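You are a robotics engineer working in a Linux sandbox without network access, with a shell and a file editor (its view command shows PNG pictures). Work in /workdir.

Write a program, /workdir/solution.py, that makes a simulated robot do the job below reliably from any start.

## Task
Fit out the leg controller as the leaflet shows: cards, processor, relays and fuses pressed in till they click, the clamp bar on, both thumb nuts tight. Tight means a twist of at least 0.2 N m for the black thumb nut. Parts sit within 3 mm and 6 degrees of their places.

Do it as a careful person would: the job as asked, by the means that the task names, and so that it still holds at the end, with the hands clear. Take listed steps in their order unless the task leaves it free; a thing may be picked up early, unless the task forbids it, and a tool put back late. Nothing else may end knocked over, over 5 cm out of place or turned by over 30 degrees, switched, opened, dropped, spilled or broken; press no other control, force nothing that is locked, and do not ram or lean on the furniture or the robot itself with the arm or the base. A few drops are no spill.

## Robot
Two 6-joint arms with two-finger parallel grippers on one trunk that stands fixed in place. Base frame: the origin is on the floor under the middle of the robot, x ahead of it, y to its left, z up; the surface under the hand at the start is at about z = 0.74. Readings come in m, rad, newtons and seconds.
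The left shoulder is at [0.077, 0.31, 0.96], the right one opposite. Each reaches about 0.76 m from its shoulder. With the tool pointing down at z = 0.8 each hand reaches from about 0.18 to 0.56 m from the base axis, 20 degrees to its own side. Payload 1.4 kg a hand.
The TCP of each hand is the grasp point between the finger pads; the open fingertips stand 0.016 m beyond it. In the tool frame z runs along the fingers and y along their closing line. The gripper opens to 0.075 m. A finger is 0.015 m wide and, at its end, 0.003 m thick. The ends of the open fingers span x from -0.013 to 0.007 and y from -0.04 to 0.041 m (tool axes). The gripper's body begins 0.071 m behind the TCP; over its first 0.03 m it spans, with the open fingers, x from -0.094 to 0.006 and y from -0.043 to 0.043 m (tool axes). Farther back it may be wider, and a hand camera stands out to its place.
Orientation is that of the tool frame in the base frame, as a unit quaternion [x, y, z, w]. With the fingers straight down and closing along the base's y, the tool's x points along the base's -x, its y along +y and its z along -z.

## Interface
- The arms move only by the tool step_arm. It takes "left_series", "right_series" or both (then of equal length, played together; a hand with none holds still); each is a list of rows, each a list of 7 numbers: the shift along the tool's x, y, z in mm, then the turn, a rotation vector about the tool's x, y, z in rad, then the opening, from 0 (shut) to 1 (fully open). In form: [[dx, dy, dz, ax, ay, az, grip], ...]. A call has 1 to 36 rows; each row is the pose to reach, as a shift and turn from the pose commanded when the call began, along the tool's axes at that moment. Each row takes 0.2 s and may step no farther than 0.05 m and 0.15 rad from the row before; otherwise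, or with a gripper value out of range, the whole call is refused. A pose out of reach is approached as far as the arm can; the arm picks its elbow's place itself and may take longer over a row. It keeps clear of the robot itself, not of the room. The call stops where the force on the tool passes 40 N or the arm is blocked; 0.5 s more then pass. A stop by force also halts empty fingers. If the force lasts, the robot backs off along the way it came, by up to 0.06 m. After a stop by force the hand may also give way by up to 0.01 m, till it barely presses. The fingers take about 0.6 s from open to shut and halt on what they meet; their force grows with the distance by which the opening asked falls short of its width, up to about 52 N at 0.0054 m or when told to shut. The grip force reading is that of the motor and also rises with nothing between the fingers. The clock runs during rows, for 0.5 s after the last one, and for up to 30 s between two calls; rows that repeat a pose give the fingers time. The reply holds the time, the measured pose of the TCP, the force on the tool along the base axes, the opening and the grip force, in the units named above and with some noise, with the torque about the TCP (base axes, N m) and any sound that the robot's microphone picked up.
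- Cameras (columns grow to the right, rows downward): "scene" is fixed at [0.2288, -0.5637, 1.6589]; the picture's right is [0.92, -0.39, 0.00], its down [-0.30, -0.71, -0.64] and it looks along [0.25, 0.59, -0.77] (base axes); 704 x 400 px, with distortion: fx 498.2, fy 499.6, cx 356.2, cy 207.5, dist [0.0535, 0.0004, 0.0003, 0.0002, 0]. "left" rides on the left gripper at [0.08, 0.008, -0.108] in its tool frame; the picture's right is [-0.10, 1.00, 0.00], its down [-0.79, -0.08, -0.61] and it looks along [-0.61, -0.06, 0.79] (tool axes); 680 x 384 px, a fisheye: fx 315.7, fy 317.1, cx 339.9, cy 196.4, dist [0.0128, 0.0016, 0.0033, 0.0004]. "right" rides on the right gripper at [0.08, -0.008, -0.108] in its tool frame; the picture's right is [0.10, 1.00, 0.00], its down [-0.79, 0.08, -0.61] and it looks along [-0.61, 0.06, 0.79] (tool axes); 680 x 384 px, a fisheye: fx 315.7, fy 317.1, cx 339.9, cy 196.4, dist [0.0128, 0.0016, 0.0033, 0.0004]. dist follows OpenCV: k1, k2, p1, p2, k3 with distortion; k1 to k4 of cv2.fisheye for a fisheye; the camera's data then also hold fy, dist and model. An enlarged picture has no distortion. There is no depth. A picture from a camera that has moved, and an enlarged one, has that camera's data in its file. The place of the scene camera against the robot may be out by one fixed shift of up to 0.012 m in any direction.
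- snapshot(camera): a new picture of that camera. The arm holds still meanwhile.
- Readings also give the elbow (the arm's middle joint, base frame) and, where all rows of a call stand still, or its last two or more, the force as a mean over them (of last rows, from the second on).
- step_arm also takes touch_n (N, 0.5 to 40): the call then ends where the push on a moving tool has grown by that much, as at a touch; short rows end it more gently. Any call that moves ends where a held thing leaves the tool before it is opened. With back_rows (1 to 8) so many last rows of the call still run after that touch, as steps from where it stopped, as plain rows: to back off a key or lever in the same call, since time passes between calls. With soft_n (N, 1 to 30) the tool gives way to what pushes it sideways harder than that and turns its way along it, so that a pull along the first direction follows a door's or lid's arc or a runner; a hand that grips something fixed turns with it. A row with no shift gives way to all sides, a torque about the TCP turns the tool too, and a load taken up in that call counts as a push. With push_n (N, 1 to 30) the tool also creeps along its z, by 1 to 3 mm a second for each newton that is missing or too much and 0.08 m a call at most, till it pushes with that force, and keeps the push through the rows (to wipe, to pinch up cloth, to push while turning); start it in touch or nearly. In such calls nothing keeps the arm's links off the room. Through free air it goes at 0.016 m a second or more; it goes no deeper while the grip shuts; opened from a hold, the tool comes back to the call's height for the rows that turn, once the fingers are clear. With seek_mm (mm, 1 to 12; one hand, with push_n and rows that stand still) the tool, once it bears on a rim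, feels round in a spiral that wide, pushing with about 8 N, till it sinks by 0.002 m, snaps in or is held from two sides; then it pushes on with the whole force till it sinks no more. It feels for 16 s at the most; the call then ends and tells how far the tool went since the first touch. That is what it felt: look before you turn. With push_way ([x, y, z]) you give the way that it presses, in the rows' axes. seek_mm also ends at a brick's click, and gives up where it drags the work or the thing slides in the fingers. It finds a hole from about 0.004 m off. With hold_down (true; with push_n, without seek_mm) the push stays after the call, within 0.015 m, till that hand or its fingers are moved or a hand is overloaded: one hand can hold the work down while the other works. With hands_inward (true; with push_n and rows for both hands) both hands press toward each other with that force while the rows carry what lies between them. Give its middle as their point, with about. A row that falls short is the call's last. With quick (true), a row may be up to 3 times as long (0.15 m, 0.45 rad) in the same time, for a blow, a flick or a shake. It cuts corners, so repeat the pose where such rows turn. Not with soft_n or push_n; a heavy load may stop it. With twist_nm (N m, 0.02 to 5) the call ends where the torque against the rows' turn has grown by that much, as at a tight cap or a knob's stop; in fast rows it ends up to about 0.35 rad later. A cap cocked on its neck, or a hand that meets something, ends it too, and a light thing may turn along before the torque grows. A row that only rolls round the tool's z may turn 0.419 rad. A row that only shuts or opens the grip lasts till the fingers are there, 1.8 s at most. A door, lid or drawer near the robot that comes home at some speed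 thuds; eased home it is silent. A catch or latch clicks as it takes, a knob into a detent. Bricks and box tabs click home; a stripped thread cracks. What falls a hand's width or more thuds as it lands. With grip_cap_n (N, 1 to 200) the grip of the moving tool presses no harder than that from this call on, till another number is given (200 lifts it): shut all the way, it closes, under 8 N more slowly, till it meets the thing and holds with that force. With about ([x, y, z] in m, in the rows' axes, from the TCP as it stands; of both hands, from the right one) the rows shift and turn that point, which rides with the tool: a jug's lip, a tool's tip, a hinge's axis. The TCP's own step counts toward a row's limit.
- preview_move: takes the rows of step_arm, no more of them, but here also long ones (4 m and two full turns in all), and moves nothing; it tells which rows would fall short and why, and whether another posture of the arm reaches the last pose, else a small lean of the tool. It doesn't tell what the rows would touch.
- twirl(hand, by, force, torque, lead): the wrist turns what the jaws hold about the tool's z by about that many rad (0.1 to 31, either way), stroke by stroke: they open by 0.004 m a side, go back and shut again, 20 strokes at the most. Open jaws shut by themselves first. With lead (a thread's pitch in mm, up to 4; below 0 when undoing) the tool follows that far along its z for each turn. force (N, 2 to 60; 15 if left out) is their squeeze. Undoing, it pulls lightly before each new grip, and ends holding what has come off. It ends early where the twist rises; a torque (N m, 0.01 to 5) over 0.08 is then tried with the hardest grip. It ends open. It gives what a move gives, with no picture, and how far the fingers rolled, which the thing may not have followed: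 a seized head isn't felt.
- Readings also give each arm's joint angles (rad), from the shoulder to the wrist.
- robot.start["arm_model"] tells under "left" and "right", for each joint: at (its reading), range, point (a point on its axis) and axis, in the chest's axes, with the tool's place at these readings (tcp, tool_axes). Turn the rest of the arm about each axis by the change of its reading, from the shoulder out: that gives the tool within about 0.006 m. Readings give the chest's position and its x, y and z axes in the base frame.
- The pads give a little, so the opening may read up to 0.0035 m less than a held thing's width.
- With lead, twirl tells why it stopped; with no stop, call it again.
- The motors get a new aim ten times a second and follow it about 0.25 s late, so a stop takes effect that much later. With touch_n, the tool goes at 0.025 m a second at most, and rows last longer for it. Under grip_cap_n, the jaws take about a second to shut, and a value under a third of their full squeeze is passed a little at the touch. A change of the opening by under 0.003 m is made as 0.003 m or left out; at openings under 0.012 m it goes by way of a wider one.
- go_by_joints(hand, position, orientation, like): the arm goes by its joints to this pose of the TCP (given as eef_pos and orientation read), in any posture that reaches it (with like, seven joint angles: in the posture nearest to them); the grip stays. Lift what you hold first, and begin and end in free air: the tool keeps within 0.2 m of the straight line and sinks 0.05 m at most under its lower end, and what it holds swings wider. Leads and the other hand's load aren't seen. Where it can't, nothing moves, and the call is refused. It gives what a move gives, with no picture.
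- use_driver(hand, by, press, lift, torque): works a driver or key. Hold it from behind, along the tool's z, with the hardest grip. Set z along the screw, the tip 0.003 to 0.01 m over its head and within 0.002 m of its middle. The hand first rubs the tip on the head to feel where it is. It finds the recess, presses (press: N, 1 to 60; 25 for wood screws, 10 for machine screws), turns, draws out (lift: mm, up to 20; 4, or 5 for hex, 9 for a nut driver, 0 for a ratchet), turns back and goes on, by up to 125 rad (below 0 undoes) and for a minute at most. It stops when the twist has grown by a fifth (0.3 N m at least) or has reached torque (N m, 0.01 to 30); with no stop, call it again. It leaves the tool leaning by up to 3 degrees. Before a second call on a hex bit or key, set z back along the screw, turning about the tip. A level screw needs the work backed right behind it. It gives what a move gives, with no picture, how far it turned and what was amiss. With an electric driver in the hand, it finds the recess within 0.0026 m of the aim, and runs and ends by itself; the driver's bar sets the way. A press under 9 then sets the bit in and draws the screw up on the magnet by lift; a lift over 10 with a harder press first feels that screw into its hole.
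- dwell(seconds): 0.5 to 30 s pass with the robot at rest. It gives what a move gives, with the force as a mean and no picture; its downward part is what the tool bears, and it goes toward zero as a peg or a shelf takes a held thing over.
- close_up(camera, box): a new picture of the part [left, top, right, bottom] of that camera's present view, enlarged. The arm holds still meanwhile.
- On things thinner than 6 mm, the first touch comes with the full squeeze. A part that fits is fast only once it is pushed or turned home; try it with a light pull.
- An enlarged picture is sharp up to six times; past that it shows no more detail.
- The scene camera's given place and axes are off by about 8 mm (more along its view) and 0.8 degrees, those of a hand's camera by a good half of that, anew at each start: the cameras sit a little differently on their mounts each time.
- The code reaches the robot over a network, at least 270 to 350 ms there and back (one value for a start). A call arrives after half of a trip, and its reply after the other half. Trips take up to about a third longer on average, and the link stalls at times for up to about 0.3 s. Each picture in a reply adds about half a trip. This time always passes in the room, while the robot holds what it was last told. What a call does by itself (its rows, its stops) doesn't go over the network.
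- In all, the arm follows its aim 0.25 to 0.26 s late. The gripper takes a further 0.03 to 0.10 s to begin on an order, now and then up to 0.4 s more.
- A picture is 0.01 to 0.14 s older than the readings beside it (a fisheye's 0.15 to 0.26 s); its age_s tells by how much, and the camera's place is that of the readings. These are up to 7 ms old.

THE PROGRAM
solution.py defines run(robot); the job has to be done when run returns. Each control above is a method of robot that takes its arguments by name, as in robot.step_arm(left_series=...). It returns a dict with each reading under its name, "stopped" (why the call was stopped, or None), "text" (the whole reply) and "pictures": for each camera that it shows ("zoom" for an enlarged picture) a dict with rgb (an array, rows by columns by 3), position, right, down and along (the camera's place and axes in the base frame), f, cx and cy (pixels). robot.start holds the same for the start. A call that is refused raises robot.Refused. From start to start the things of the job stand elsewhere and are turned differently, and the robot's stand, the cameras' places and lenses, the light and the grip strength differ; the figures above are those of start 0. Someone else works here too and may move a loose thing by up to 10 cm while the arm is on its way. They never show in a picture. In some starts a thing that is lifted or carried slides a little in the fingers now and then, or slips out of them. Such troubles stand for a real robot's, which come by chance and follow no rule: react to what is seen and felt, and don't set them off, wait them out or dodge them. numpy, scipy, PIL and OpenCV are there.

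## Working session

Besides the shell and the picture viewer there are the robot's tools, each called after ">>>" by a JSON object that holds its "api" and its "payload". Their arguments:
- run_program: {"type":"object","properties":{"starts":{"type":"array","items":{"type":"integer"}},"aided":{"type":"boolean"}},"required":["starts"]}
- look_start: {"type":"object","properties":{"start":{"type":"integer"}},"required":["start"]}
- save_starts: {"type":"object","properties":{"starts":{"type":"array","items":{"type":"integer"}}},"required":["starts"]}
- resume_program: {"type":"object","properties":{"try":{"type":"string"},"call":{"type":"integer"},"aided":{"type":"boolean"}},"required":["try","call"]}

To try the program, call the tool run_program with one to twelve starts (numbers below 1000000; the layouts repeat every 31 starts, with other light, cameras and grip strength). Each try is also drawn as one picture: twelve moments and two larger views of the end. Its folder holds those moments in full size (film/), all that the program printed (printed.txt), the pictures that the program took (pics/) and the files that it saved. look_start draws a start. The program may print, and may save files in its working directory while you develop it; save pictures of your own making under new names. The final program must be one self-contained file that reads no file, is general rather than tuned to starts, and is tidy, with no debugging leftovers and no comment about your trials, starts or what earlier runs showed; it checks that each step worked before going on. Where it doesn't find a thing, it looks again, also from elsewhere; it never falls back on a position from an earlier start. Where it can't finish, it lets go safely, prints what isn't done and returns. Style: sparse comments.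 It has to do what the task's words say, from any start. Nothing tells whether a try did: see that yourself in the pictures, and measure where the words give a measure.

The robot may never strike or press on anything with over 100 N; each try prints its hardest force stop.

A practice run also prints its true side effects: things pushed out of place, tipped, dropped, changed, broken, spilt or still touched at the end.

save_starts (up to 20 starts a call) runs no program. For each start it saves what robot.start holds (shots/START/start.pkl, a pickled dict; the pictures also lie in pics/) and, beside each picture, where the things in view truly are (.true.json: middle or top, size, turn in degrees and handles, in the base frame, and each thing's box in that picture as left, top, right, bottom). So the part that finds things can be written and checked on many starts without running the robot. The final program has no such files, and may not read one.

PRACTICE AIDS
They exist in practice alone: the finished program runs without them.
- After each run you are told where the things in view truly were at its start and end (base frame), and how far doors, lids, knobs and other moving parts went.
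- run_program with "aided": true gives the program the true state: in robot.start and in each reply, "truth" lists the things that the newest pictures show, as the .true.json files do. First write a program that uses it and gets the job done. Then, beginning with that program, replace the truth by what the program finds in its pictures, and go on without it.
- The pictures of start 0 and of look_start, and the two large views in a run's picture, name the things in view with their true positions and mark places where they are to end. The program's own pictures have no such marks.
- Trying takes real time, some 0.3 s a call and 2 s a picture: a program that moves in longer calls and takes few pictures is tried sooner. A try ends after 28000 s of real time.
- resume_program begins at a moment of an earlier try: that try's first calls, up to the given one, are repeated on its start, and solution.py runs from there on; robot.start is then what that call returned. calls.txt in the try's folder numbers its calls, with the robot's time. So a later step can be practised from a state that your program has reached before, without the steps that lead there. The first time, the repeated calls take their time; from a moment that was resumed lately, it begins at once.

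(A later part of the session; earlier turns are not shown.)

```bash
cd /workdir; ls; wc -l src/*; cat src/70_job.py
```

```text
build.py
dev
mont.py
old
pics
runs
shots
sol.py
solution.py
src
start0
tmp
   159 src/10_geom.py
   141 src/20_model.py
   133 src/25_things.py
    64 src/27_kinds.py
   277 src/30_vision.py
   144 src/35_search.py
   347 src/40_arm.py
   158 src/45_space.py
   281 src/50_world.py
   305 src/55_grasps.py
   158 src/60_moves.py
   180 src/65_hands.py
   262 src/70_job.py
  2609 total
# ---------------------------------------------------------------- the job

class Fitter(Handler):
    def free_seats(self, kind):
        taken = [p.seat[:3, 3] for p in self.world.parts if p.seat is not None]
        return [seat for seat in kind.seats if all(norm(seat[:3, 3] - t) > 1 for t in taken)]

    def route(self, part, seats):
        return Route(self.arms, self.heights(part), part.kind, [self.world.chassis @ seat for seat in seats],
                     self.failed[part.kind])

    def choose(self, kind):
        """The loose part of that kind that is to be fitted next, looked at closely."""
        world = self.world
        for _ in range(2):
            if not world.loose(kind):
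                self.survey(wander=50)
        if not world.loose(kind):
            raise Trouble(f'no {kind.name} was found')
        part = min(world.loose(kind), key=lambda p: (not world.over_chassis(p.centre), len(p.tried), -p.centre[2]))
        self.inspect(part)
        return part

    def fetch(self, part, seats):
        heights = self.heights(part)
        part.T = heights.settled(part.model, part.T)
        cost, arm, grasp = self.route(part, seats).start(part, heights, part.tried)
        DEBUG and print('  plan', part.kind.name, round(cost, 1), arm and (arm.hand, fmt(grasp.T), float(grasp.width), fmt(part.T @ grasp.T)))
        if arm is None:
            part.tried.append(np.eye(4))
            raise Trouble(f'the {part.kind.name} cannot be gripped')
        self.pick(part, arm, grasp)

    def bring(self, part, seats):
        """Hand the part on till it is held so that it can go onto a seat; gives that seat."""
        kind = part.kind
        route = self.route(part, seats)
        for _ in range(8):
            T = inv(part.held)
            lever = norm((T[:3, 3] + 8 * T[:3, 2])[:2] * (1 - T[:2, 1] ** 2))
            hold = Grasps(T[None], *np.array([[part.width], [0], [lever], [0]]))
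            direct = np.minimum(route.seat_costs(part.arm, hold), route.seat_costs(part.arm, hold, 3) + 2)[:, :, 0]
            direct += route.shunning(part.arm, hold)
            cost, _, grasp, place = route.handover(part.arm, hold, direct.min())
            DEBUG and print('  bring', part.arm.hand, round(direct.min(), 1), round(cost, 1), grasp is not None and (fmt(grasp.T), fmt(place)))
            if grasp is not None:
                self.hand_over(part, grasp, place)
            elif np.isfinite(cost):
                i, k = np.unravel_index(direct.argmin(), direct.shape)
                return seats[i] @ kind.symmetries[k]
            else:
                break
        raise Awkward(f'the {kind.name} is held awkwardly')

    def tool_at(self, part, seat, offset):
        return self.world.chassis @ seat @ pose(None, offset) @ inv(part.held)

    def to_seat(self, part, seat):
        """The part's pose in its seat's frame."""
        return part.kind.nearest(inv(self.world.chassis @ seat) @ part.pose, np.eye(4))

    def stands_in(self, part, seat):
        T = self.to_seat(part, seat)
        return norm(T[:2, 3]) < 3.5 and -4 < T[2, 3] < part.kind.travel - 1.5 and angle(T[:3, :3], np.eye(3)) < 10 * DEG

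    def watch(self, part, seat, track=True):
        """Look how the held part stands to its seat; gives its offset."""
        if part.arm.empty:
            self.lose(part, 'has left the fingers')
        view = self.look(part.arm, apply(self.world.chassis @ seat, [0, 0, 10]), 80 + part.model.radius)
        if track:
            self.track(part, view)
        DEBUG and print('    offset', fmt(self.to_seat(part, seat)))
        return self.to_seat(part, seat)[:3, 3]

    def hover(self, part, seat):
        self.park(self.other(part.arm))
        self.go(part.arm, self.tool_at(part, seat, [0, 0, part.kind.travel + 25]))
        self.watch(part, seat)

    def land(self, part, seat, aside):
        """Lower the part to just over its seat's mouth."""
        arm, top = part.arm, part.kind.travel
        arm.glide(self.tool_at(part, seat, [*aside, top + 10]), 9, 4, within=2.5, tries=1)
        self.watch(part, seat)
        arm.glide(self.tool_at(part, seat, [*aside, top + 2]), 4.5, 2, within=1.5)
        self.world.estimate.touch()
        DEBUG and print('    landed', fmt(self.to_seat(part, seat)), aside)

    def bear(self, part, seat, offset, force):
        part.arm.push(self.tool_at(part, seat, offset), force, (self.world.chassis @ seat)[:3, 3])

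    def lift_off(self, part, seat):
        """Raise the part from its seat; False if the seat holds on to it."""
        part.arm.relax()
        x, y, _ = self.to_seat(part, seat)[:3, 3]
        return part.arm.glide(self.tool_at(part, seat, [x, y, part.kind.travel + 14]), 6, 3, tries=0)

    def enter(self, part, seat, aside):
        """Bear on the part, and feel round if need be; gives whether it has sunk into its slots."""
        arm, top = part.arm, part.kind.travel
        for feeling in (False, True):
            self.bear(part, seat, [*aside, top - 2], 8)
            if feeling:
                arm.feel(10, 3 if part.kind is PROCESSORS else 4)
            else:
                arm.relax()
            *off, height = self.watch(part, seat, track=False)
            if 'snap' in arm.heard or (norm(off) < 5 and -4 < height < top - (1.5 if feeling else 2.5)):
                return True
            if norm(off) > 6:
                break
        return False

    def press(self, arm, T, at):
        """Push harder and harder till a click is heard; gives whether it was."""
        for force in (12, 15, 18, 21, 25, 30):
            try:
                if 'snap' in arm.heard or not arm.push(T, force, at):
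                    break
            except Trouble:
                break
            DEBUG and print('    press', force, fmt(inv(T) @ arm.pose), arm.force, round(angle(arm.aim[:3, :3], arm.reading[:3, :3]), 2))
        arm.relax()
        return 'snap' in arm.heard

    def plug_in(self, part, seat):
        """Set the part into its slots and press it; gives whether it has clicked."""
        arm, aside = part.arm, np.zeros(2)
        arm.heard = ''
        for _ in range(3):
            self.land(part, seat, aside)
            if self.enter(part, seat, aside):
                if self.press(arm, self.tool_at(part, seat, [0, 0, 1]), (self.world.chassis @ seat)[:3, 3]):
                    return True
                self.watch(part, seat)
                if self.stands_in(part, seat):
                    return False
            if not self.lift_off(part, seat):
                return False
            aside = self.random.uniform(-1.2, 1.2, 2)
        self.failed[part.kind].append((arm.hand, inv(part.held)))
        raise Trouble(f'the {part.kind.name} does not find its slots')

    def push_home(self, part, seat):
        """Press a part that stands in its slots with the shut fingertips; gives whether it has clicked."""
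        rise = max(self.to_seat(part, seat)[2, 3], 0)
        crown = apply(self.world.chassis @ seat, part.kind.crown)
        arm, T = fingertip_pose(self.arms, self.heights(part), crown)
        self.park(self.other(arm))
        arm.opening, arm.heard = 0.0, ''
        self.go(arm, shifted(T, (rise + 30) * EZ))
        for height, stride in ((12, 9), (2, 5)):
            self.look(arm, crown, 100)
            arm.glide(shifted(T, (rise + height) * EZ), stride, 3, within=2)
        self.world.estimate.touch()
        arm.push(shifted(T, rise * EZ), 8, crown)
        clicked = self.press(arm, shifted(T, EZ), crown)
        self.withdraw(arm, EZ, 35)
        return clicked

    def lay_bar(self, part, seat):
        """Put the bar down over both studs."""
        arm = part.arm
        for aside in (0, 0, 2.5, -2.5, 5, -5):
            self.land(part, seat, [aside, 0])
            arm.feel(8, 3)
            height = self.watch(part, seat)[2]
            if 3 < height < part.kind.travel - 4:
                self.bear(part, seat, [0, 0, 0], 6)
                height = self.watch(part, seat)[2]
                arm.relax()
            ends = apply(self.to_seat(part, seat), [(x, 0, 0) for x, _ in POSTS])
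            if height < 3.5 and ends[:, 2].max() < 9:
                return
            self.withdraw(arm, EZ, part.kind.travel + 22 - min(ends[:, 2]))
        self.failed[BARS].append((arm.hand, inv(part.held)))
        raise Trouble('the clamp bar does not go over the studs')

    def start_nut(self, part, seat):
        """Slip a nut over the end of its stud."""
        arm, aside = part.arm, np.zeros(2)
        for _ in range(4):
            self.land(part, seat, aside)
            self.bear(part, seat, [*aside, part.kind.travel - 2], 5)
            arm.feel(8, 3)
            *off, height = self.watch(part, seat, track=False)
            if (norm(off) < 3.5 and 0 < height < part.kind.travel - 2.5) or not self.lift_off(part, seat):
                return
            aside = self.random.uniform(-1.2, 1.2, 2)
        self.failed[NUTS].append((arm.hand, inv(part.held)))
        raise Trouble('the thumb nut does not go onto its stud')

    def tighten(self, part, seat):
        return False

    def finish(self, part, seats):
        """Bring home a part that has been left standing in one of the seats; gives whether it is home now."""
        kind = part.kind
        for seat in seats:
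            DEBUG and norm(self.to_seat(part, seat)[:3, 3]) < 30 and print('  stands', fmt(self.to_seat(part, seat)))
            if self.stands_in(part, seat):
                if kind is BARS:
                    home = np.abs(apply(self.to_seat(part, seat), [(x, 0, 0) for x, _ in POSTS])[:, 2]).max() < 4
                elif kind is NUTS:
                    home = self.tighten(part, seat)
                else:
                    home = self.push_home(part, seat)
                    if not home:
                        self.inspect(part)
                        home = norm(self.to_seat(part, seat)[:3, 3]) < 1.5
                part.seat = seat if home else None
        return part.seat is not None

    def fit(self, kind):
        """Put one part of that kind in its place."""
        seats = self.free_seats(kind)
        part = next((arm.part for arm in self.arms if arm.part), None) or self.choose(kind)
        if not part.arm:
            if self.finish(part, seats):
                return
            self.fetch(part, seats)
        seat = self.bring(part, seats)
        self.hover(part, seat)
        clicked = {BARS: self.lay_bar, NUTS: self.start_nut}.get(kind, self.plug_in)(part, seat)
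        if clicked:
            part.seat = seat
        self.let_go(part.arm, part.width)
        if not clicked:
            self.inspect(part)
            if not self.finish(part, seats):
                raise Trouble(f'the {kind.name} is not home')

    def regain(self, trouble):
        """Bring the hands into free air and find out how things stand."""
        for arm in self.arms:
            arm.relax()
            if not arm.part and arm.opening < arm.gap - 1:
                arm.grip(arm.gap + 2 * RELEASE)
            if self.clearances(arm, self.heights(), [arm.q, arm.q])[0].min() < 12:
                self.withdraw(arm, EZ if arm.part else way_up(arm.pose), 40)
                arm.play([arm.aim] * 2)
        if isinstance(trouble, Lost):
            self.search_near(trouble.point, 110)
        for part in [arm.part for arm in self.arms if arm.part]:
            if isinstance(trouble, Awkward):
                self.set_down(part)
            else:
                self.check_hold(part)

    def persist(self, action, *args):
        """Do a step, and try again after whatever goes wrong."""
        trouble = None
        for _ in range(12):
            try:
                if trouble:
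                    self.regain(trouble)
                return action(*args)
            except (Trouble, self.robot.Refused) as error:
                DEBUG and print('TROUBLE', type(error).__name__, error)
                trouble = error
        raise trouble
```

```bash
cd /workdir; cat src/40_arm.py; cat dev/rec.py dev/x.py dev/j4.py
```

```text
# ---------------------------------------------------------------- the arms

HANDS = ('left', 'right')
SIDE = {'left': 1, 'right': -1}
DOWN = np.diag([-1.0, 1.0, -1.0])
FULL_GAP = 75.0
BASE_PLAY = 0.15 * DEG
JOINT_STIFFNESS = np.array([80, 80, 80, 10, 10, 10]) * 1000.0    # N mm / rad
MOST_BEND = 0.31    # rad; a tool that trails its command by more counts as blocked


class Trouble(Exception):
    """A step did not work as meant."""


class Awkward(Trouble):
    """A part cannot be fitted as it is held."""


class Lost(Trouble):
    """A part is no longer at `point`."""

    def __init__(self, text, point):
        super().__init__(text)
        self.point = point


def camera_pose(picture):
    u, _, v = np.linalg.svd(np.column_stack([picture['right'], picture['down'], picture['along']]))
    return pose(u @ v, np.array(picture['position']) * 1000)


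def tool_pose(reply, hand):
    return pose(Rotation.from_quat(reply[hand + '_orientation']).as_matrix(),
                np.array(reply[hand + '_eef_pos']) * 1000)


class Estimate:
    """A Kalman filter over both arms' errors and the places of the things that lie flat on the table.

    Per arm: joint offsets, a shift of the whole arm, a shift of the tool, and the joints' passing play.
    """
    OFFSET, SHIFT, TOOL, PLAY = slice(0, 6), slice(6, 9), slice(9, 12), slice(12, 18)
    PLAY_SD = np.array([0.1, 0.15, 0.25, 0.25, 0.15, 0.12]) * DEG
    BEND_SD = np.r_[np.array([0.05, 0.1, 0.1, 0.2, 0.15, 0.1]) * DEG, 1.0, 1.0, 1.2]
    MARKS = (CHASSIS, CARD_BOARD, FUSE_BOARD)

    def __init__(self):
        arm = np.r_[np.array([1, 1.2, 1.2, 3, 2, 4]) * DEG, 10, 10, 5, 1, 0.5, 1, self.PLAY_SD]
        self.x = np.zeros(45)
        self.P = np.diag(np.r_[arm, arm, np.ones(9)] ** 2)
        self.found = {}
        self.touched = False

    @staticmethod
    def of_arm(hand):
        return 18 * HANDS.index(hand) + np.arange(18)

    def of_mark(self, model):
        return 36 + 3 * self.MARKS.index(model) + np.arange(3)

    def place(self, model):
        turn, x, y = self.x[self.of_mark(model)]
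        return pose(rot(EZ * turn), [x, y, TABLE])

    def add(self, model, T):
        i = self.of_mark(model)
        self.x[i] = yaw_of(T), T[0, 3], T[1, 3]
        self.fix(model)
        self.P[i, i] = (10 * DEG) ** 2, 40 ** 2, 40 ** 2
        self.found[model] = True

    def loosen(self, model, shift, turn):
        i = self.of_mark(model)
        self.P[i, i] += np.array([turn * DEG, shift, shift]) ** 2

    def touch(self):
        """Work on the chassis may have shifted it."""
        self.touched = True
        self.loosen(CHASSIS, 0.5, 0.15)

    def fix(self, model):
        i = self.of_mark(model)
        self.P[i], self.P[:, i] = 0, 0

    def moved(self, hand, change):
        """After a move the joints' play is partly new, and the arm bends a little otherwise."""
        i = self.of_arm(hand)[:self.SHIFT.stop]
        self.P[i, i] += self.BEND_SD ** 2 * min(np.abs(change).max(), 1.0)
        i = self.of_arm(hand)[self.PLAY]
        keep = np.exp(-(np.abs(change) + 0.002) / 0.03)
        self.x[i] *= keep
        self.P[i] *= keep[:, None]
        self.P[:, i] *= keep
        self.P[i, i] += self.PLAY_SD ** 2 * (1 - keep ** 2)

    def jacobian(self, model, hand, q, at):
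        """How a mark seems to turn about `at` and to shift, for each error, as that hand's camera sees it."""
        T, points, axes = fk(hand, q)
        J = np.zeros((6, len(self.x)))
        arm, (turn, x, y) = self.of_arm(hand), self.of_mark(model)
        J[:, arm[self.OFFSET]] = J[:, arm[self.PLAY]] = -np.vstack([axes.T, np.cross(axes, at - points).T])
        J[3:, arm[self.SHIFT]], J[3:, arm[self.TOOL]] = -np.eye(3), -T[:3, :3]
        J[2, turn], J[3:, turn] = 1, np.cross(EZ, at - self.place(model)[:3, 3])
        J[3, x] = J[4, y] = 1
        return J

    def update(self, J, error, noise):
        S = J @ self.P @ J.T + noise
        K = self.P @ J.T @ np.linalg.inv(S)
        self.x += K @ error
        self.P -= K @ S @ K.T
        self.P = (self.P + self.P.T) / 2


class Arm:
    def __init__(self, robot, hand, estimate):
        self.robot, self.hand, self.estimate = robot, hand, estimate
        self.reading = self.aim = tool_pose(robot.start, hand)
        self.q = ik(hand, self.reading)[0]
        self.slack = 0.0
        self.mount = self.given_mount = inv(self.reading) @ camera_pose(robot.start['pictures'][hand])
        self.take(robot.start)
        self.opening = FULL_GAP
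        self.heard = ''
        self.gain = np.ones(3)
        self.settled = self.adrift = False
        self.part = None

    def take(self, reply):
        self.gap = reply[self.hand + '_finger_gap'] * 1000
        self.angles = reply[self.hand + '_joint angles']
        self.force = np.array(reply.get(self.hand + '_mean force', reply[self.hand + '_contact_force']))
        self.note(tool_pose(reply, self.hand))

    def note(self, reading):
        q = ik(self.hand, reading)[0]
        self.slack = float(np.clip(self.slack - (q[0] - self.q[0]), -BASE_PLAY, BASE_PLAY))
        self.reading, self.q = reading, q

    def joint_error(self):
        x = self.estimate.x[self.estimate.of_arm(self.hand)]
        return x[Estimate.OFFSET] + x[Estimate.PLAY] + [self.slack, 0, 0, 0, 0, 0]

    def pose_at(self, q):
        """Where the tool truly is at these joint readings."""
        x = self.estimate.x[self.estimate.of_arm(self.hand)]
        T = fk(self.hand, q + self.joint_error())[0]
        return shifted(T, x[Estimate.SHIFT] + T[:3, :3] @ x[Estimate.TOOL])

    @property
    def pose(self):
        return self.pose_at(self.q)

    def joints(self, poses):
        """The joint readings that put the tool truly at these poses, and their margins."""
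        x = self.estimate.x[self.estimate.of_arm(self.hand)]
        R, p = poses[:, :3, :3], poses[:, :3, 3]
        q, margin = ik_many(self.hand, R, p - x[Estimate.SHIFT] - R @ x[Estimate.TOOL], self.joint_error())
        return q, margin

    def joints_at(self, T):
        q, margin = self.joints(T[None])
        return q[0], float(margin[0])

    def command(self, T):
        return fk(self.hand, self.joints_at(T)[0])[0]

    def rows(self, aims):
        back = inv(self.aim)
        grip = float(np.clip(self.opening / FULL_GAP, 0, 1))
        return [[*map(float, np.r_[(back @ T)[:3, 3], rotvec((back @ T)[:3, :3])]), grip] for T in aims]

    def after(self, reply, aim):
        """Take in the reply to a move; gives why it was stopped, if it was."""
        before = self.q
        self.take(reply)
        self.heard += str(reply.get('heard') or '')
        self.aim = self.reading if reply['stopped'] else aim
        if reply['stopped']:
            self.adrift = 'is now the measured one' not in reply['stopped']
        self.estimate.moved(self.hand, self.q - before)
        DEBUG and (reply['stopped'] or reply.get('heard')) and print('      !', reply['stopped'], reply.get('heard'))
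        return reply['stopped']

    def send(self, aims, **options):
        return self.after(self.robot.step_arm(**{self.hand + '_series': self.rows(aims)}, **options), aims[-1])

    def play(self, aims, **options):
        """Run through commanded poses, in as many calls as it takes."""
        for i in range(0, len(aims), 36):
            stopped = self.send(aims[i:i + 36], **options)
            if stopped:
                raise Trouble(f'the {self.hand} arm was {stopped}')

    def straight(self, goal, pace, start=None):
        start = self.aim if start is None else start
        n = int(max(norm(goal[:3, 3] - start[:3, 3]) / pace, angle(goal[:3, :3], start[:3, :3]) / min(0.12, pace / 60)))
        return [between(start, goal, (i + 1) / (n + 1)) for i in range(n + 1)]

    @property
    def empty(self):
        return self.gap < 2.5

    @property
    def lead(self):
        return self.aim[:3, 3] - self.reading[:3, 3]

    def glide(self, T, stride, pace, within=1.0, tries=2):
        """Go to the true pose T in strides, each of which makes up for sag and friction; False if held up."""
        start, last, free = self.pose, self.q, None
        n = int(norm(T[:3, 3] - start[:3, 3]) / stride) + 1
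        for k in range(1, n + tries + 1):
            q = self.joints_at(between(start, T, min(k / n, 1)))[0]
            goal = fk(self.hand, ik(self.hand, self.aim)[0] + q - last + 0.75 * (last - self.q))[0]
            self.play(self.straight(goal, pace if k < n else pace / 2) + [goal])
            last, free = q, self.lead if free is None else free
            DEBUG > 1 and print('        glide', k, n, (self.pose[:3, 3] - between(start, T, min(k / n, 1))[:3, 3]).round(1), self.lead.round(1))
            if norm(self.lead - free) > 10:
                return False
            if k >= n and norm(self.pose[:3, 3] - T[:3, 3]) < within:
                break
        return True

    def feel(self, force, width):
        """Bear down and feel round for a hole."""
        aim = self.aim
        if self.send([aim] * 2, push_n=force, seek_mm=width, push_way=[float(c) for c in -aim[2, :3]]):
            return
        # The command has crept down by an unknown amount; a stop draws it back up to the tool.
        for _ in range(3):
            if self.send(self.straight(shifted(self.aim, -14 * EZ), 2), touch_n=0.5):
                break
        if self.adrift:
            self.aim = shifted(aim, (self.reading[2, 3] - aim[2, 3]) * EZ)

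    def pressing(self, T, force, at):
        """The command with which the tool, held at T, pushes down on the point `at` with that force."""
        q, force = self.joints_at(T)[0], -force * EZ
        torques = jacobian(self.hand, q).T @ np.r_[force, np.cross(at - T[:3, 3], force)]
        return fk(self.hand, q + torques / JOINT_STIFFNESS)[0]

    def push(self, T, force, at):
        """Press down with that force, or with as much of it as the wrist bears; gives whether it was all."""
        bend = angle(self.pressing(T, force, at)[:3, :3], self.command(T)[:3, :3])
        goal = self.pressing(T, force * min(1.0, MOST_BEND / bend), at)
        self.play(self.straight(goal, 6) + [goal] * 2)
        return bend <= MOST_BEND

    def relax(self):
        self.play(self.straight(self.reading, 8) + [self.reading])

    def anchor(self):
        """Give the present aim as an absolute pose, where the robot may have changed the command by itself."""
        reply = self.robot.go_by_joints(hand=self.hand, position=list(map(float, self.aim[:3, 3] / 1000)),
                                        orientation=list(map(float, Rotation.from_matrix(self.aim[:3, :3]).as_quat())),
                                        like=self.angles)
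        self.adrift = False
        self.after(reply, self.aim)
        DEBUG and print('      anchored', self.lead.round(1), round(angle(self.aim[:3, :3], self.reading[:3, :3]) / DEG, 1))

    def sweep(self, goals, hold=0):
        """Move joint by joint through the given joint readings, slowing down at the end."""
        if self.adrift:
            self.anchor()
        way = [ik(self.hand, self.aim)[0]]
        for goal in goals:
            way += list(np.linspace(way[-1], goal, int(np.abs(goal - way[-1]).max() / 0.008) + 2)[1:])
        poses = [fk(self.hand, q)[0] for q in way[::-1]]
        aims, pace = [poses[0]], 0.12
        for T in poses[1:-1]:
            if max(norm(T[:3, 3] - aims[-1][:3, 3]) / 34, angle(T[:3, :3], aims[-1][:3, :3]) / 0.115) > pace:
                aims.append(T)
                pace = min(1.0, pace * 1.8)
        self.play(aims[::-1] + aims[:1] * hold)

    def grip(self, opening, **options):
        self.opening = min(opening, FULL_GAP)
        self.play([self.aim], **options)

    def screens(self):
        return [(gripper_model(round(self.gap * 2) / 2), inv(self.mount))]

    def look(self, point=None, radius=None):
        """An enlarged picture of what lies within `radius` of a point, or of all that the camera can give."""
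        uv, half = np.array([340.0, 194.0]), 190
        if point is not None:
            v = apply(inv(self.pose @ self.mount), point)
            uv += 316 * math.atan2(math.hypot(v[0], v[1]), v[2]) * unit(v[:2])
            half = int(np.clip(316 * math.atan2(radius, norm(v)), 57, 190))
        u, v = np.clip(uv, half, [680 - half, 384 - half])
        reply = self.robot.close_up(camera=self.hand, box=[int(c) for c in (u - half, v - half, u + half, v + half)])
        self.heard += str(reply.get('heard') or '')
        picture = reply['pictures']['zoom']
        self.given = camera_pose(picture)
        self.note(self.given @ inv(self.given_mount))
        view = View(picture, self.pose @ self.mount, self.gain, self.screens())
        view.arm, view.q = self, self.q
        return view

    def calibrate(self):
        """Find where the camera truly sits by looking at the open fingers."""
        self.opening = FULL_GAP
        self.play([self.aim] * 6)
        reading = self.reading
        view = self.look()
        self.given_mount = inv(reading) @ self.given
        self.note(reading)
        view.T, view.screens = self.mount, []
        fit = fit_pose(gripper_model(round(self.gap, 1)), np.eye(4), [view], error=14, held=stiffness(0.5, 6), count=500)
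        if fit.quality > 0.5:
            self.mount = inv(fit.T) @ self.mount
        return fit.quality > 0.5

    def correct(self, model, fit, view, pull=None):
        """Take a fit of a mark into the estimate; `pull` is the information that drew the fit to its known place."""
        known = self.estimate.place(model)
        centre = apply(known, model.centre)
        J = self.estimate.jacobian(model, self.hand, view.q + self.joint_error(), centre)
        noise = np.linalg.inv(fit.info + stiffness(30, 300))
        off = np.r_[rotvec(fit.T[:3, :3] @ known[:3, :3].T), fit.centre - centre]
        if pull is not None:
            off += noise @ pull @ off
        floor = stiffness(0.03, 0.05) if model is CHASSIS else stiffness(0.3, 0.4)
        self.estimate.update(J, off, noise + np.linalg.inv(floor))
        view.T = self.pose_at(view.q) @ self.mount

    def locate(self, model, view, others=()):
        """Correct the estimate, and the view's pose, by a mark as the view shows it."""
        known = self.estimate.place(model)
        centre = apply(known, model.centre)
        J = self.estimate.jacobian(model, self.hand, view.q + self.joint_error(), centre)
        doubt = J @ self.estimate.P @ J.T
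        error = 3 * math.sqrt(np.trace(doubt[3:, 3:]) / 2 + np.trace(doubt[:3, :3]) * 50 ** 2)
        held = np.linalg.inv(doubt * 4)
        fit = fit_pose(model, known, [view], others, np.clip(error, 2.5, 16), held=held, count=500)
        if model is CHASSIS and fit.quality < 0.45 and fit.seen > 100 and self.estimate.touched:
            starts = [shifted(known, [x, y, 0]) for x in (-14, -7, 0, 7, 14) for y in (-14, -7, 0, 7, 14)]
            pushed = best_fit(model, starts, [view], others, 6, held=stiffness([0.4, 0.4, 3], [6, 6, 1.5]), count=400)
            DEBUG and print('      pushed?', round(fit.quality, 2), round(pushed.quality, 2), (pushed.centre - centre).round(1))
            if pushed.quality > max(fit.quality + 0.1, 0.42) and pushed.seen > 100:
                self.estimate.loosen(model, 12, 3)
                self.correct(model, pushed, view)
                return pushed
        if fit.quality > (0.28 if model is CHASSIS else 0.4) and fit.seen > 50:
            self.correct(model, fit, view, held)
        return fit
import pickle as _pk, time as _time, os as _os
np.set_printoptions(precision=2, suppress=True, linewidth=170)
class Rec:
    def __init__(s, robot, pics=True):
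        s.robot = robot; s.start = robot.start; s.Refused = robot.Refused
        s.f = open('log.pk', 'wb'); s.n = 0; s.pics = pics; s.F = None
        s.put('start', {}, robot.start)
    def put(s, name, k, r):
        r = dict(r)
        P = {}
        for c, p in (r.get('pictures') or {}).items():
            p = dict(p)
            rgb = p.pop('rgb')
            if s.pics: p['png'] = cv2.imencode('.jpg', rgb[..., ::-1], [cv2.IMWRITE_JPEG_QUALITY, 98, cv2.IMWRITE_JPEG_SAMPLING_FACTOR, cv2.IMWRITE_JPEG_SAMPLING_FACTOR_444])[1]
            P[c] = p
        r['pictures'] = P
        _pk.dump((s.n, name, k, r), s.f); s.f.flush()
    def note(s, k, **r):
        _pk.dump((s.n, 'note', k, r), s.f); s.f.flush()
    def __getattr__(s, name):
        fn = getattr(s.robot, name)
        def call(**k):
            if name == 'close_up' and s.F is not None:
                _os.makedirs('st', exist_ok=True); save(s, f'st/{s.n}.pk', F=s.F)
            r = fn(**k); s.n += 1
            s.put(name, k, r)
            return r
        return call
def rpose(r, h):
    return pose(Rotation.from_quat(r[h + '_orientation']).as_matrix(), np.array(r[h + '_eef_pos']) * 1000)
def _named():
    out = {}
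    for k, v in list(globals().items()):
        if isinstance(v, dict) and k.isupper():
            out.update({f'{k}:{j}': w for j, w in v.items() if type(w).__name__ in ('Model', 'Kind')})
        elif isinstance(v, list) and k == 'FUSE_KINDS':
            out.update({f'{k}:{j}': w for j, w in enumerate(v)})
        elif type(v).__name__ in ('Model', 'Kind') or (isinstance(v, type) and v.__module__ == Rec.__module__): out[k] = v
    return out
def save(robot, name, **k):
    ids = {id(v): n for n, v in _named().items()}; ids[id(robot)] = 'ROBOT'
    class P(_pk.Pickler):
        def persistent_id(s, o):
            if type(o).__name__ == 'View': return 'NONE'
            if isinstance(o, dict) and 'pictures' in o and o['pictures']: return 'NONE'
            return ids.get(id(o))
    with open(name if '.' in name else f'/workdir/tmp/{name}.pk', 'wb') as f: P(f).dump(k)
def restore(robot, name):
    G = _named(); G['ROBOT'] = robot; G['NONE'] = None
    class U(_pk.Unpickler):
        def persistent_load(s, n): return G[n]
    return U(open(name if '.' in name else f'/workdir/tmp/{name}.pk', 'rb')).load()
DEBUG = True
def fmt(T): return f'{T[:3, 3].round(1)}r{(rotvec(T[:3, :3]) / DEG).round(1)}'.replace('  ', ' ').replace('[ ', '[')
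_print = print
_DBG = []
def print(*a):
    if not _DBG: _DBG.append(open('dbg.txt', 'w') if 'runs/' in _os.getcwd() else __import__('sys').stdout)
    _print(f'{REC[0].n if REC else 0:4d}', *a, flush=True, file=_DBG[0])
REC = []
def point(robot, **k):
    save(robot, f'ck{robot.n}.pk', **k); print('CHECKPOINT', robot.n)
import traceback
def res(robot, run, n):
    robot = Rec(robot); REC.append(robot); robot.n = n
    F = robot.F = restore(robot, f'/workdir/runs/{run}/st/{n}.pk')['F']
    return robot, F
def run(robot):
    robot = Rec(robot); REC.append(robot); t0 = _time.time()
    F = robot.F = Fitter(robot); F.ready(); F.survey()
    try:
        for kind in KINDS[:-2]:
            for _ in kind.seats:
                F.persist(F.fit, kind)
                print('time', round(_time.time() - t0), round(_time.process_time()))
    except Exception:
        print(traceback.format_exc()[-900:])
```

```bash
cd /workdir; cat src/65_hands.py src/27_kinds.py; sed -n '/^def fingertip_pose/,/^class Route/p' src/55_grasps.py
```

```text
# ---------------------------------------------------------------- taking, handing on and letting go

class Handler(Scout):
    def surroundings(self, part, arm):
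        """What may hide or border on a part, as this arm's camera sees it."""
        other = self.other(arm)
        hands = [(gripper_model(round(other.gap * 2) / 2), other.pose)] * (norm(other.pose[:3, 3] - part.centre) < 250)
        return self.world.things([part], part.centre, 90 + part.model.radius) + hands

    def sight(self, part, T, view, error):
        """The part's pose in a view, if it is near T; T itself where too little of it shows."""
        model, others = part.model, self.surroundings(part, view.arm)
        turn = 0.7 if part.arm else [0.25, 0.25, 1.5]
        for starts, reach in (([T], error), (around(T, view, 7), 8), (around(T, view, 14), 9)):
            fit = best_fit(model, starts, [view], others, reach, held=stiffness(turn, [reach / 2, reach / 2, reach / 3]))
            share, area = overlap(model, fit.T, part.kind.colours[0], view, others)
            DEBUG and print('    sight', round(fit.quality, 2), round(fit.seen), round(share, 2), round(area), (fit.centre - apply(T, model.centre)).round(1), round(part.kind.turn(fit.T, T) / DEG, 1))
            if fit.seen > 10 and fit.quality * (0.5 + 0.5 * share) > 0.3:
                return between(T, fit.T, min(fit.seen / 30, 1))
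            if area < 60 and fit.seen < 60:
                return T
        if part.arm:
            raise Trouble(f'the {part.kind.name} does not show as expected')
        self.lose(part, 'is not where it was')

    def close_in(self, arm, part, T, grasp, way, error):
        """Bring the open fingers round a part that is near the pose T, by sight; gives its pose."""
        kind, radius = part.kind, 75 + part.model.radius
        T = self.sight(part, T, self.look(arm, (T @ grasp.T)[:3, 3], radius), error)
        arm.glide(shifted(T @ grasp.T, 22 * way), 13, 5, within=2.5, tries=1)
        T = self.sight(part, T, self.look(arm, (T @ grasp.T)[:3, 3], radius), 2.5)
        goal = T @ grasp.T
        arm.glide(goal, 8, 3, within=1.2)
        miss = arm.pose[:3, 3] - goal[:3, 3]
        DEBUG and print('    miss', (miss @ goal[:3, :3]).round(1))
        if norm(miss) > 4.5:
            raise Trouble(f'the fingers did not get round the {kind.name}')
        return T

    def shut_on(self, arm, part, T, grasp):
        """Shut the fingers on a part at the pose T, which they set square and in their middle."""
        arm.grip(0)
        DEBUG and print('    shut', round(arm.gap, 1), grasp.width)
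        if arm.gap < 0.4 * grasp.width:
            raise Trouble(f'the fingers missed the {part.kind.name}')
        held, planned = inv(arm.pose) @ T, inv(grasp.T)
        held = turned(held, np.cross(held[:3, :3] @ grasp.T[:3, 1], EY), np.zeros(3))
        held[1, 3] = planned[1, 3]
        part.arm, part.held, part.width, arm.part = arm, held, grasp.width, part

    def track(self, part, view, fresh=False):
        """Follow a part that may have slid between the fingers; gives how well it then fits the view."""
        model, tool, others = part.model, part.arm.pose, self.surroundings(part, part.arm)
        x, y, z = tool[:3, :3].T
        error = 2.5 if fresh else 1.5
        along = np.outer(y, y)
        across = np.eye(3) - along
        held = np.linalg.inv(np.block([[(0.6 * DEG) ** 2 * across + (3 * error * DEG) ** 2 * along, 0 * along],
                                       [0 * along, error ** 2 * across + 0.4 ** 2 * along]]))

        def fitted(T, reach, held):
            fit = fit_pose(model, T, [view], others, reach, held)
            return self.world.score(part.kind, fit, others), fit

        unmoved, first = fitted(part.pose, 1.2, stiffness(0.5, 0.3))
        score, fit = fitted(part.pose, 2.5, held)
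        if score < 0.35:
            starts = [shifted(turned(part.pose, y * a * DEG, tool[:3, 3] + 8 * z), d)
                      for a in (0, -18, 18) for d in (0, -7 * x, 7 * x, -7 * z, 7 * z)]
            slid = max((fitted(start, 5, held) for start in starts), key=lambda found: found[0])
            if slid[0] > max(1.3 * score + 0.06, 0.3):
                score, fit = slid
        better = score > max(unmoved + (0 if fresh else 0.06 + 3 / (first.seen + 1)), 0.15)
        DEBUG and print('    hold', round(unmoved, 2), round(score, 2), round(fit.seen), fmt(inv(part.pose) @ fit.T) if better else '', round(part.arm.gap, 1))
        if better:
            part.held = inv(tool) @ fit.T
        return max(score, unmoved)

    def check_hold(self, part, fresh=False):
        """See, in free air, whether and how the part sits in the fingers."""
        arm, kind = part.arm, part.kind
        if arm.empty:
            self.lose(part, 'has left the fingers')
        view = self.look(arm, arm.pose[:3, 3], 50 + part.model.radius)
        score = self.track(part, view, fresh)
        as_thick = part.width - 3.6 < arm.gap < part.width + 1
        if kind is not BARS and (score < 0.3 or not as_thick):
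            found = self.world.recognise(kind, part.centre, [view], self.surroundings(part, arm), [part.pose])
            held = inv(arm.pose) @ found.T
            if found.score > max(1.3 * score + 0.08, 0.42 if as_thick else 0.25) and \
                    (kind.round or np.abs(held[1, :3]).max() > 0.98):
                DEBUG and print('    rehold', round(found.score, 2), fmt(inv(part.pose) @ found.T))
                part.held, score = held, found.score
        if not as_thick:
            part.width = arm.gap + 1
            if score < 0.25:
                raise Awkward(f'the {kind.name} sits askew in the fingers')

    def let_go(self, arm, width, distance=40):
        """Open the fingers a little and draw them away."""
        arm.relax()
        self.release(arm)
        arm.grip(width + 2 * RELEASE)
        start = arm.pose
        self.withdraw(arm, way_up(start), distance)

    def withdraw(self, arm, way, distance):
        start = arm.pose
        steps = [d for d in (1, 3, 6, 10, 15, 21, 28, 36, 45, 55) if d < distance] + [distance]
        aims = [shifted(start, d * way) for d in steps]
        arm.play([arm.command(T) for T in aims if arm.joints_at(T)[1] > -0.03] or [arm.aim])

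    def pick(self, part, arm, grasp):
        goal = part.T @ grasp.T
        way = way_up(goal)
        stand_off = pick_costs(arm, self.heights(part), goal[None], np.array([grasp.width]))[1][0]
        part.tried.append(goal)
        self.park(self.other(arm))
        arm.opening = min(grasp.width + 2 * stand_off, FULL_GAP)
        self.go(arm, shifted(goal, 45 * way))
        part.T = self.close_in(arm, part, part.T, grasp, way, 4)
        self.shut_on(arm, part, part.T, grasp)
        self.withdraw(arm, EZ, 45)
        arm.play([arm.aim] * 2)
        self.check_hold(part, fresh=True)

    def hand_over(self, part, grasp, T):
        giver, taker = part.arm, self.other(part.arm)
        self.park(taker)
        self.go(giver, T @ inv(part.held))
        before, width = part.held, part.width
        self.check_hold(part)
        if norm(apply(inv(before) @ part.held, part.model.centre) - part.model.centre) > 1.5:
            return
        goal = part.pose @ grasp.T
        taker.opening = min(grasp.width + 2 * RELEASE, FULL_GAP)
        self.go(taker, backed(goal, 55))
        try:
            T = self.close_in(taker, part, part.pose, grasp, -goal[:3, 2], 6)
            self.shut_on(taker, part, T, grasp)
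        except Trouble:
            self.failed[part.kind].append((taker.hand, grasp.T))
            taker.grip(grasp.width + 2 * RELEASE)
            self.withdraw(taker, -taker.pose[:3, 2], 55)
            raise
        giver.part = None
        giver.grip(width + 2 * RELEASE)
        self.withdraw(giver, -giver.pose[:3, 2], 55)
        self.park(giver)
        taker.play([taker.aim])
        self.check_hold(part, fresh=True)

    def set_down(self, part):
        """Lay a held part on a clear spot of the table, on a side that it stays on if that can be."""
        arm, kind, heights = part.arm, part.kind, self.heights()
        wire = kind.model.wire(4.0)
        spots = np.array(list(itertools.product(range(360, 620, 20), range(-440, 441, 20), [TABLE + 1])), float)
        lying, shaky = [], []
        for way in kind.tumbled(np.eye(4)) + [pose(DOWN) @ part.held]:
            pts = apply(way, wire)
            foot = pts[pts[:, 2] < pts[:, 2].min() + 1.2]
            T = shifted(way, -apply(way, kind.body) * [1, 1, 0] - pts[:, 2].min() * EZ)
            lying += [pose(rot(EZ * k * math.pi / 6)) @ T for k in range(12)]
            shaky += [np.ptp(foot[:, :2], axis=0).min() < 0.25 * np.ptp(pts[:, 2])] * 12
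        for room, lift in itertools.product((60, 30, 10), (0, 5, 10)):
            ring = np.array([(r * math.cos(a), r * math.sin(a), 0) for a in np.arange(24) * math.pi / 12
                             for r in np.linspace(0, kind.model.radius + room, 8)])
            clear = spots[heights.above(spots[:, None] + ring, 8).min(1) > 0]
            clear = clear[np.argsort(np.linalg.norm(clear - [440, SIDE[arm.hand] * 120, TABLE], axis=1))[:60:3]]
            if len(clear):
                poses = np.array([shifted(T, spot + lift * EZ) for spot in clear for T in lying]) @ inv(part.held)
                cost = pick_costs(arm, heights, poses, np.full(len(poses), part.width))[0] + 4 * np.tile(shaky, len(clear))
                if np.isfinite(cost.min()):
                    goal = poses[cost.argmin()]
                    self.park(self.other(arm))
                    self.go(arm, shifted(goal, 45 * EZ))
                    arm.glide(shifted(goal, -EZ), 12, 4, within=1.5)
                    self.let_go(arm, part.width)
                    return
        raise Trouble(f'there is no place to lay the {kind.name}')
class Kind:
    """A sort of part: its looks, its seats on the chassis, and the pairs of faces that it can be held by.

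    A pair of faces is (axis, the box between them as three ranges, what it costs to use it).
    `travel` is how far the part sinks from where it first touches its seat;
    `fussiness` is the cost per mm of holding it off its middle meanwhile; `crown` is where to press it.
    """

    def __init__(self, name, model, colours, seats, travel, faces, crown=None, turns=1, flips=False, fussiness=0.1):
        self.name, self.model, self.colours, self.travel, self.faces = name, model, colours, travel, faces
        self.seats = [pose(None, seat) for seat in seats]
        self.symmetries = np.array([pose(rot(EZ * 2 * math.pi * k / turns)) for k in range(turns)])
        if flips:
            over = turned(np.eye(4), EX * math.pi, model.centre)
            self.symmetries = np.vstack([self.symmetries, self.symmetries @ over])
        self.round, self.fussiness, self.crown = turns > 4, fussiness, crown
        self.body = (model.low[0] + model.high[0]) / 2

    def nearest(self, T, like):
        """Of the poses that look the same as T, the one that is turned most like another."""
        if self.round:
            return pose(frame(T[:3, 2], like[:3, 1]), T[:3, 3])
        return min(T @ self.symmetries, key=lambda S: angle(S[:3, :3], like[:3, :3]))

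    def turn(self, A, B):
        return angle(self.nearest(A, B)[:3, :3], B[:3, :3])

    def tumbled(self, T):
        """The other ways that the body can lie in the same place."""
        out = []
        for R in Rotation.create_group('O').as_matrix():
            S = T @ pose(R, self.body - R @ self.body)
            if all(self.turn(S, other) > 0.5 for other in out):
                out.append(S)
        return out

    def laid_flat(self, T):
        up = T[:3, np.abs(T[2, :3]).argmax()]
        return turned(T, np.cross(up, EZ) * np.sign(up[2]), apply(T, self.body))


CARDS = Kind('motor card', CARD, ['purple', 'gold'], CARD_SEATS, 7.55,
             [(0, [(-1.2, 9), (-15, 15), (13, 36)], 0), (1, [(-0.8, 0.8), (-22, 22), (0, 38)], 0.3),
              (1, [(1, 9), (-15.1, 15.1), (13, 36)], 0.2), (2, [(-0.8, 0.8), (-2, 19), (-7.5, 38)], 4)], (2, 0, 38))
PROCESSORS = Kind('processor', PROCESSOR, ['red', 'black'], [PROCESSOR_SEAT], 7.0,
                  [(0, [(-9, 9), (-9, 17), (4, 16)], 0), (1, [(-9, 9), (-9, 17), (4, 16)], 0),
                   (0, [(-14, 14), (-27, 27), (2.5, 4)], 0.4), (1, [(-14, 14), (-27, 27), (2.5, 4)], 0.8)], (0, 0, 16))
RELAYS = Kind('relay', RELAY, ['blue'], RELAY_SEATS, 10.0,
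              [(0, [(-11, 11), (-14, 14), (0, 25)], 0), (1, [(-11, 11), (-14, 14), (0, 25)], 0),
               (2, [(-6.5, 6.5), (-11, 11), (-10, 25)], 4)], (0, 0, 25), turns=2)
FUSE_KINDS = [Kind(colour + ' fuse', FUSES[colour], [colour], [seat], 10.8,
                   [(0, [(-4.3, 4.3), (-14.4, 14.4), (0, 21)], 0), (1, [(-4.2, 4.2), (-14.4, 14.4), (0, 21)], 0),
                    (2, [(-0.4, 0.4), (-12, 12), (-10.8, 21)], 4)], (0, 0, 21), turns=2)
              for colour, seat in zip(FUSE_COLOURS, FUSE_SEATS)][::-1]
BARS = Kind('clamp bar', BAR, ['orange'], [(0, 42, POST_TOP)], STUD_TOP - POST_TOP,
            [(1, [(-90, 90), (-10, 10), (0, 8)], 0), (2, [(-90, 90), (-10, 10), (0, 8)], 1)], turns=2, flips=True,
            fussiness=0)
NUTS = Kind('thumb nut', NUT, ['dark', 'gold'], [(*post, POST_TOP + BAR_HEIGHT) for post in POSTS],
            STUD_TOP - POST_TOP - BAR_HEIGHT,
            [(1, [(-0.5, 0.5), (-12.7, 12.7), (5, 15)], 0), (2, [(-6, 6), (-6, 6), (0, 15)], 1)], turns=24)
HOLDERS = ([(CARDS, CARD_BOARD, (x, -58.1, 20.1)) for x in (-84, -28, 28, 84)] +
           [(PROCESSORS, FUSE_BOARD, (-72, 25, 19.3))] + [(RELAYS, FUSE_BOARD, (x, 24.9, 22)) for x in (5, 77)] +
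           [(kind, FUSE_BOARD, (x, -62.1, 23.2)) for kind in FUSE_KINDS for x in (-84, -28, 28, 84)])
KINDS = [CARDS, PROCESSORS, RELAYS, *FUSE_KINDS, BARS, NUTS]
def fingertip_pose(arms, heights, point):
    """The best way to press down on a point with the shut fingers: (arm, the tool's pose)."""
    R = np.array([rot(EZ * turn) @ rot(EY * lean) @ rot(EX * side) @ DOWN for turn in np.arange(24) * 15 * DEG
                  for lean in np.arange(-45, 46, 7.5) * DEG for side in (0, -0.25, 0.25)])
    tips = np.c_[0.35 - 5.85 * np.clip(8 * R[:, 2, 0], -1, 1), np.zeros(len(R)), np.full(len(R), TIP_Z)]
    poses = poses_of(R, point - np.einsum('nij,nj->ni', R, tips))
    wrists = spread(poses, [-TCP_IN_WRIST - [0, 0, WRIST]])[:, 0]
    cost = heights.crowding(poses, 0) + lean_costs(poses) + np.linalg.norm((wrists - point)[:, :2], axis=1) / 60
    cost[heights.above(hand_at(poses, 0, FINGER_POINTS), 2).min(1) < 2] = np.inf
    costs = np.array([cost + posture_costs(arm, poses, [35 * EZ]) for arm in arms])
    if np.isinf(costs.min()):
        raise Trouble('a part cannot be pressed from above')
    k, i = np.unravel_index(costs.argmin(), costs.shape)
    return arms[k], poses[i]


def nut_strokes(arms, heights, seat):
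    """The best way to turn a nut on its seat: (arm, the tool's poses along one clockwise stroke)."""
    turns = np.array([pose(rot(-EZ * k * STROKE_STEP)) for k in range(2 * round(2 * math.pi / STROKE_STEP))])
    options = [(np.inf, None, None)]
    for arm, lean in itertools.product(arms, np.arange(-60, 61, 7.5) * DEG):
        R = rot(EY * lean) @ DOWN
        poses = seat @ turns @ pose(R, 10.5 * EZ - 10 * R[:, 2])
        cost = posture_costs(arm, poses, [8 * EZ, 35 * EZ]) + heights.crowding(poses, NUT_WIDTH + 12)
        cost[heights.above(hand_at(poses, NUT_WIDTH + 12, FINGER_POINTS)).min(1) < 1] = np.inf
        for n in range(4, 22):
            each = np.lib.stride_tricks.sliding_window_view(cost, n).max(1)
            i = int(each.argmin())
            options.append((each[i] + 4 / ((n - 2) * STROKE_STEP) + 3 * lean ** 2, arm, poses[i:i + n]))
    return min(options, key=lambda option: option[0])[1:]


def handover_costs(grasp, takers):
    """What it costs to take a part, with each of several grasps, from a hand that holds it so."""
    play = hands_apart(grasp.T, grasp.width, takers.T, takers.width, RELEASE)
    return np.where(play > 1.5, HANDOVER_COST + np.interp(play, [1.5, 3, 6], [3, 1, 0]), np.inf)


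TURNS = Rotation.random(500, random_state=1).as_matrix()
MEETING_PLACES = np.array(list(itertools.product((340, 400, 460), (-90, 0, 90), (860, 930))), float)


def meeting(giver, taker, heights, held, taken):
    """The pose of a part at which one hand can take it from the other, and what that costs."""
    def costs(poses):
        cost = 0.008 * np.abs(poses[:, 2, 3] - TABLE - 115)
        for arm, grasp in ((giver, held), (taker, taken)):
            tool = poses @ grasp.T
            cost += posture_costs(arm, tool, [-55 * tool[:, :3, 2]]) + 0.5 * np.maximum(tool[:, 2, 2], 0)
        for i in np.argsort(cost)[:min(40, np.isfinite(cost).sum())]:
            tools = np.array([backed(poses[i] @ g.T, d) for g in (held, taken) for d in (0, 55)])
            pts = hand_at(tools, 50, HAND_POINTS)
            links = [arm_links(arm.hand, arm.joints_at(T)[0]) for arm, T in ((giver, tools[0]), (taker, tools[2]))]
            if heights.above(pts, 14).min() > 35 and pts[..., 0].min() > 200 and \
                    np.linalg.norm(links[0][:, None] - links[1], axis=2).min() > 130:
                return poses[i], cost[i]
        return None, np.inf

    T, cost = costs(poses_of(np.repeat(TURNS, len(MEETING_PLACES), 0), np.tile(MEETING_PLACES, (len(TURNS), 1))))
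    jitter = np.random.default_rng(0).normal(size=(400, 6))
    for scale in (1.0, 0.5) * (T is not None):
        near = poses_of(Rotation.from_rotvec(jitter[:, :3] * 0.2 * scale).as_matrix() @ T[:3, :3],
                        T[:3, 3] + jitter[:, 3:] * 20 * scale)
        T, cost = min((T, cost), costs(near), key=lambda option: option[1])
    return T, max(cost, 0)


class Route:
```

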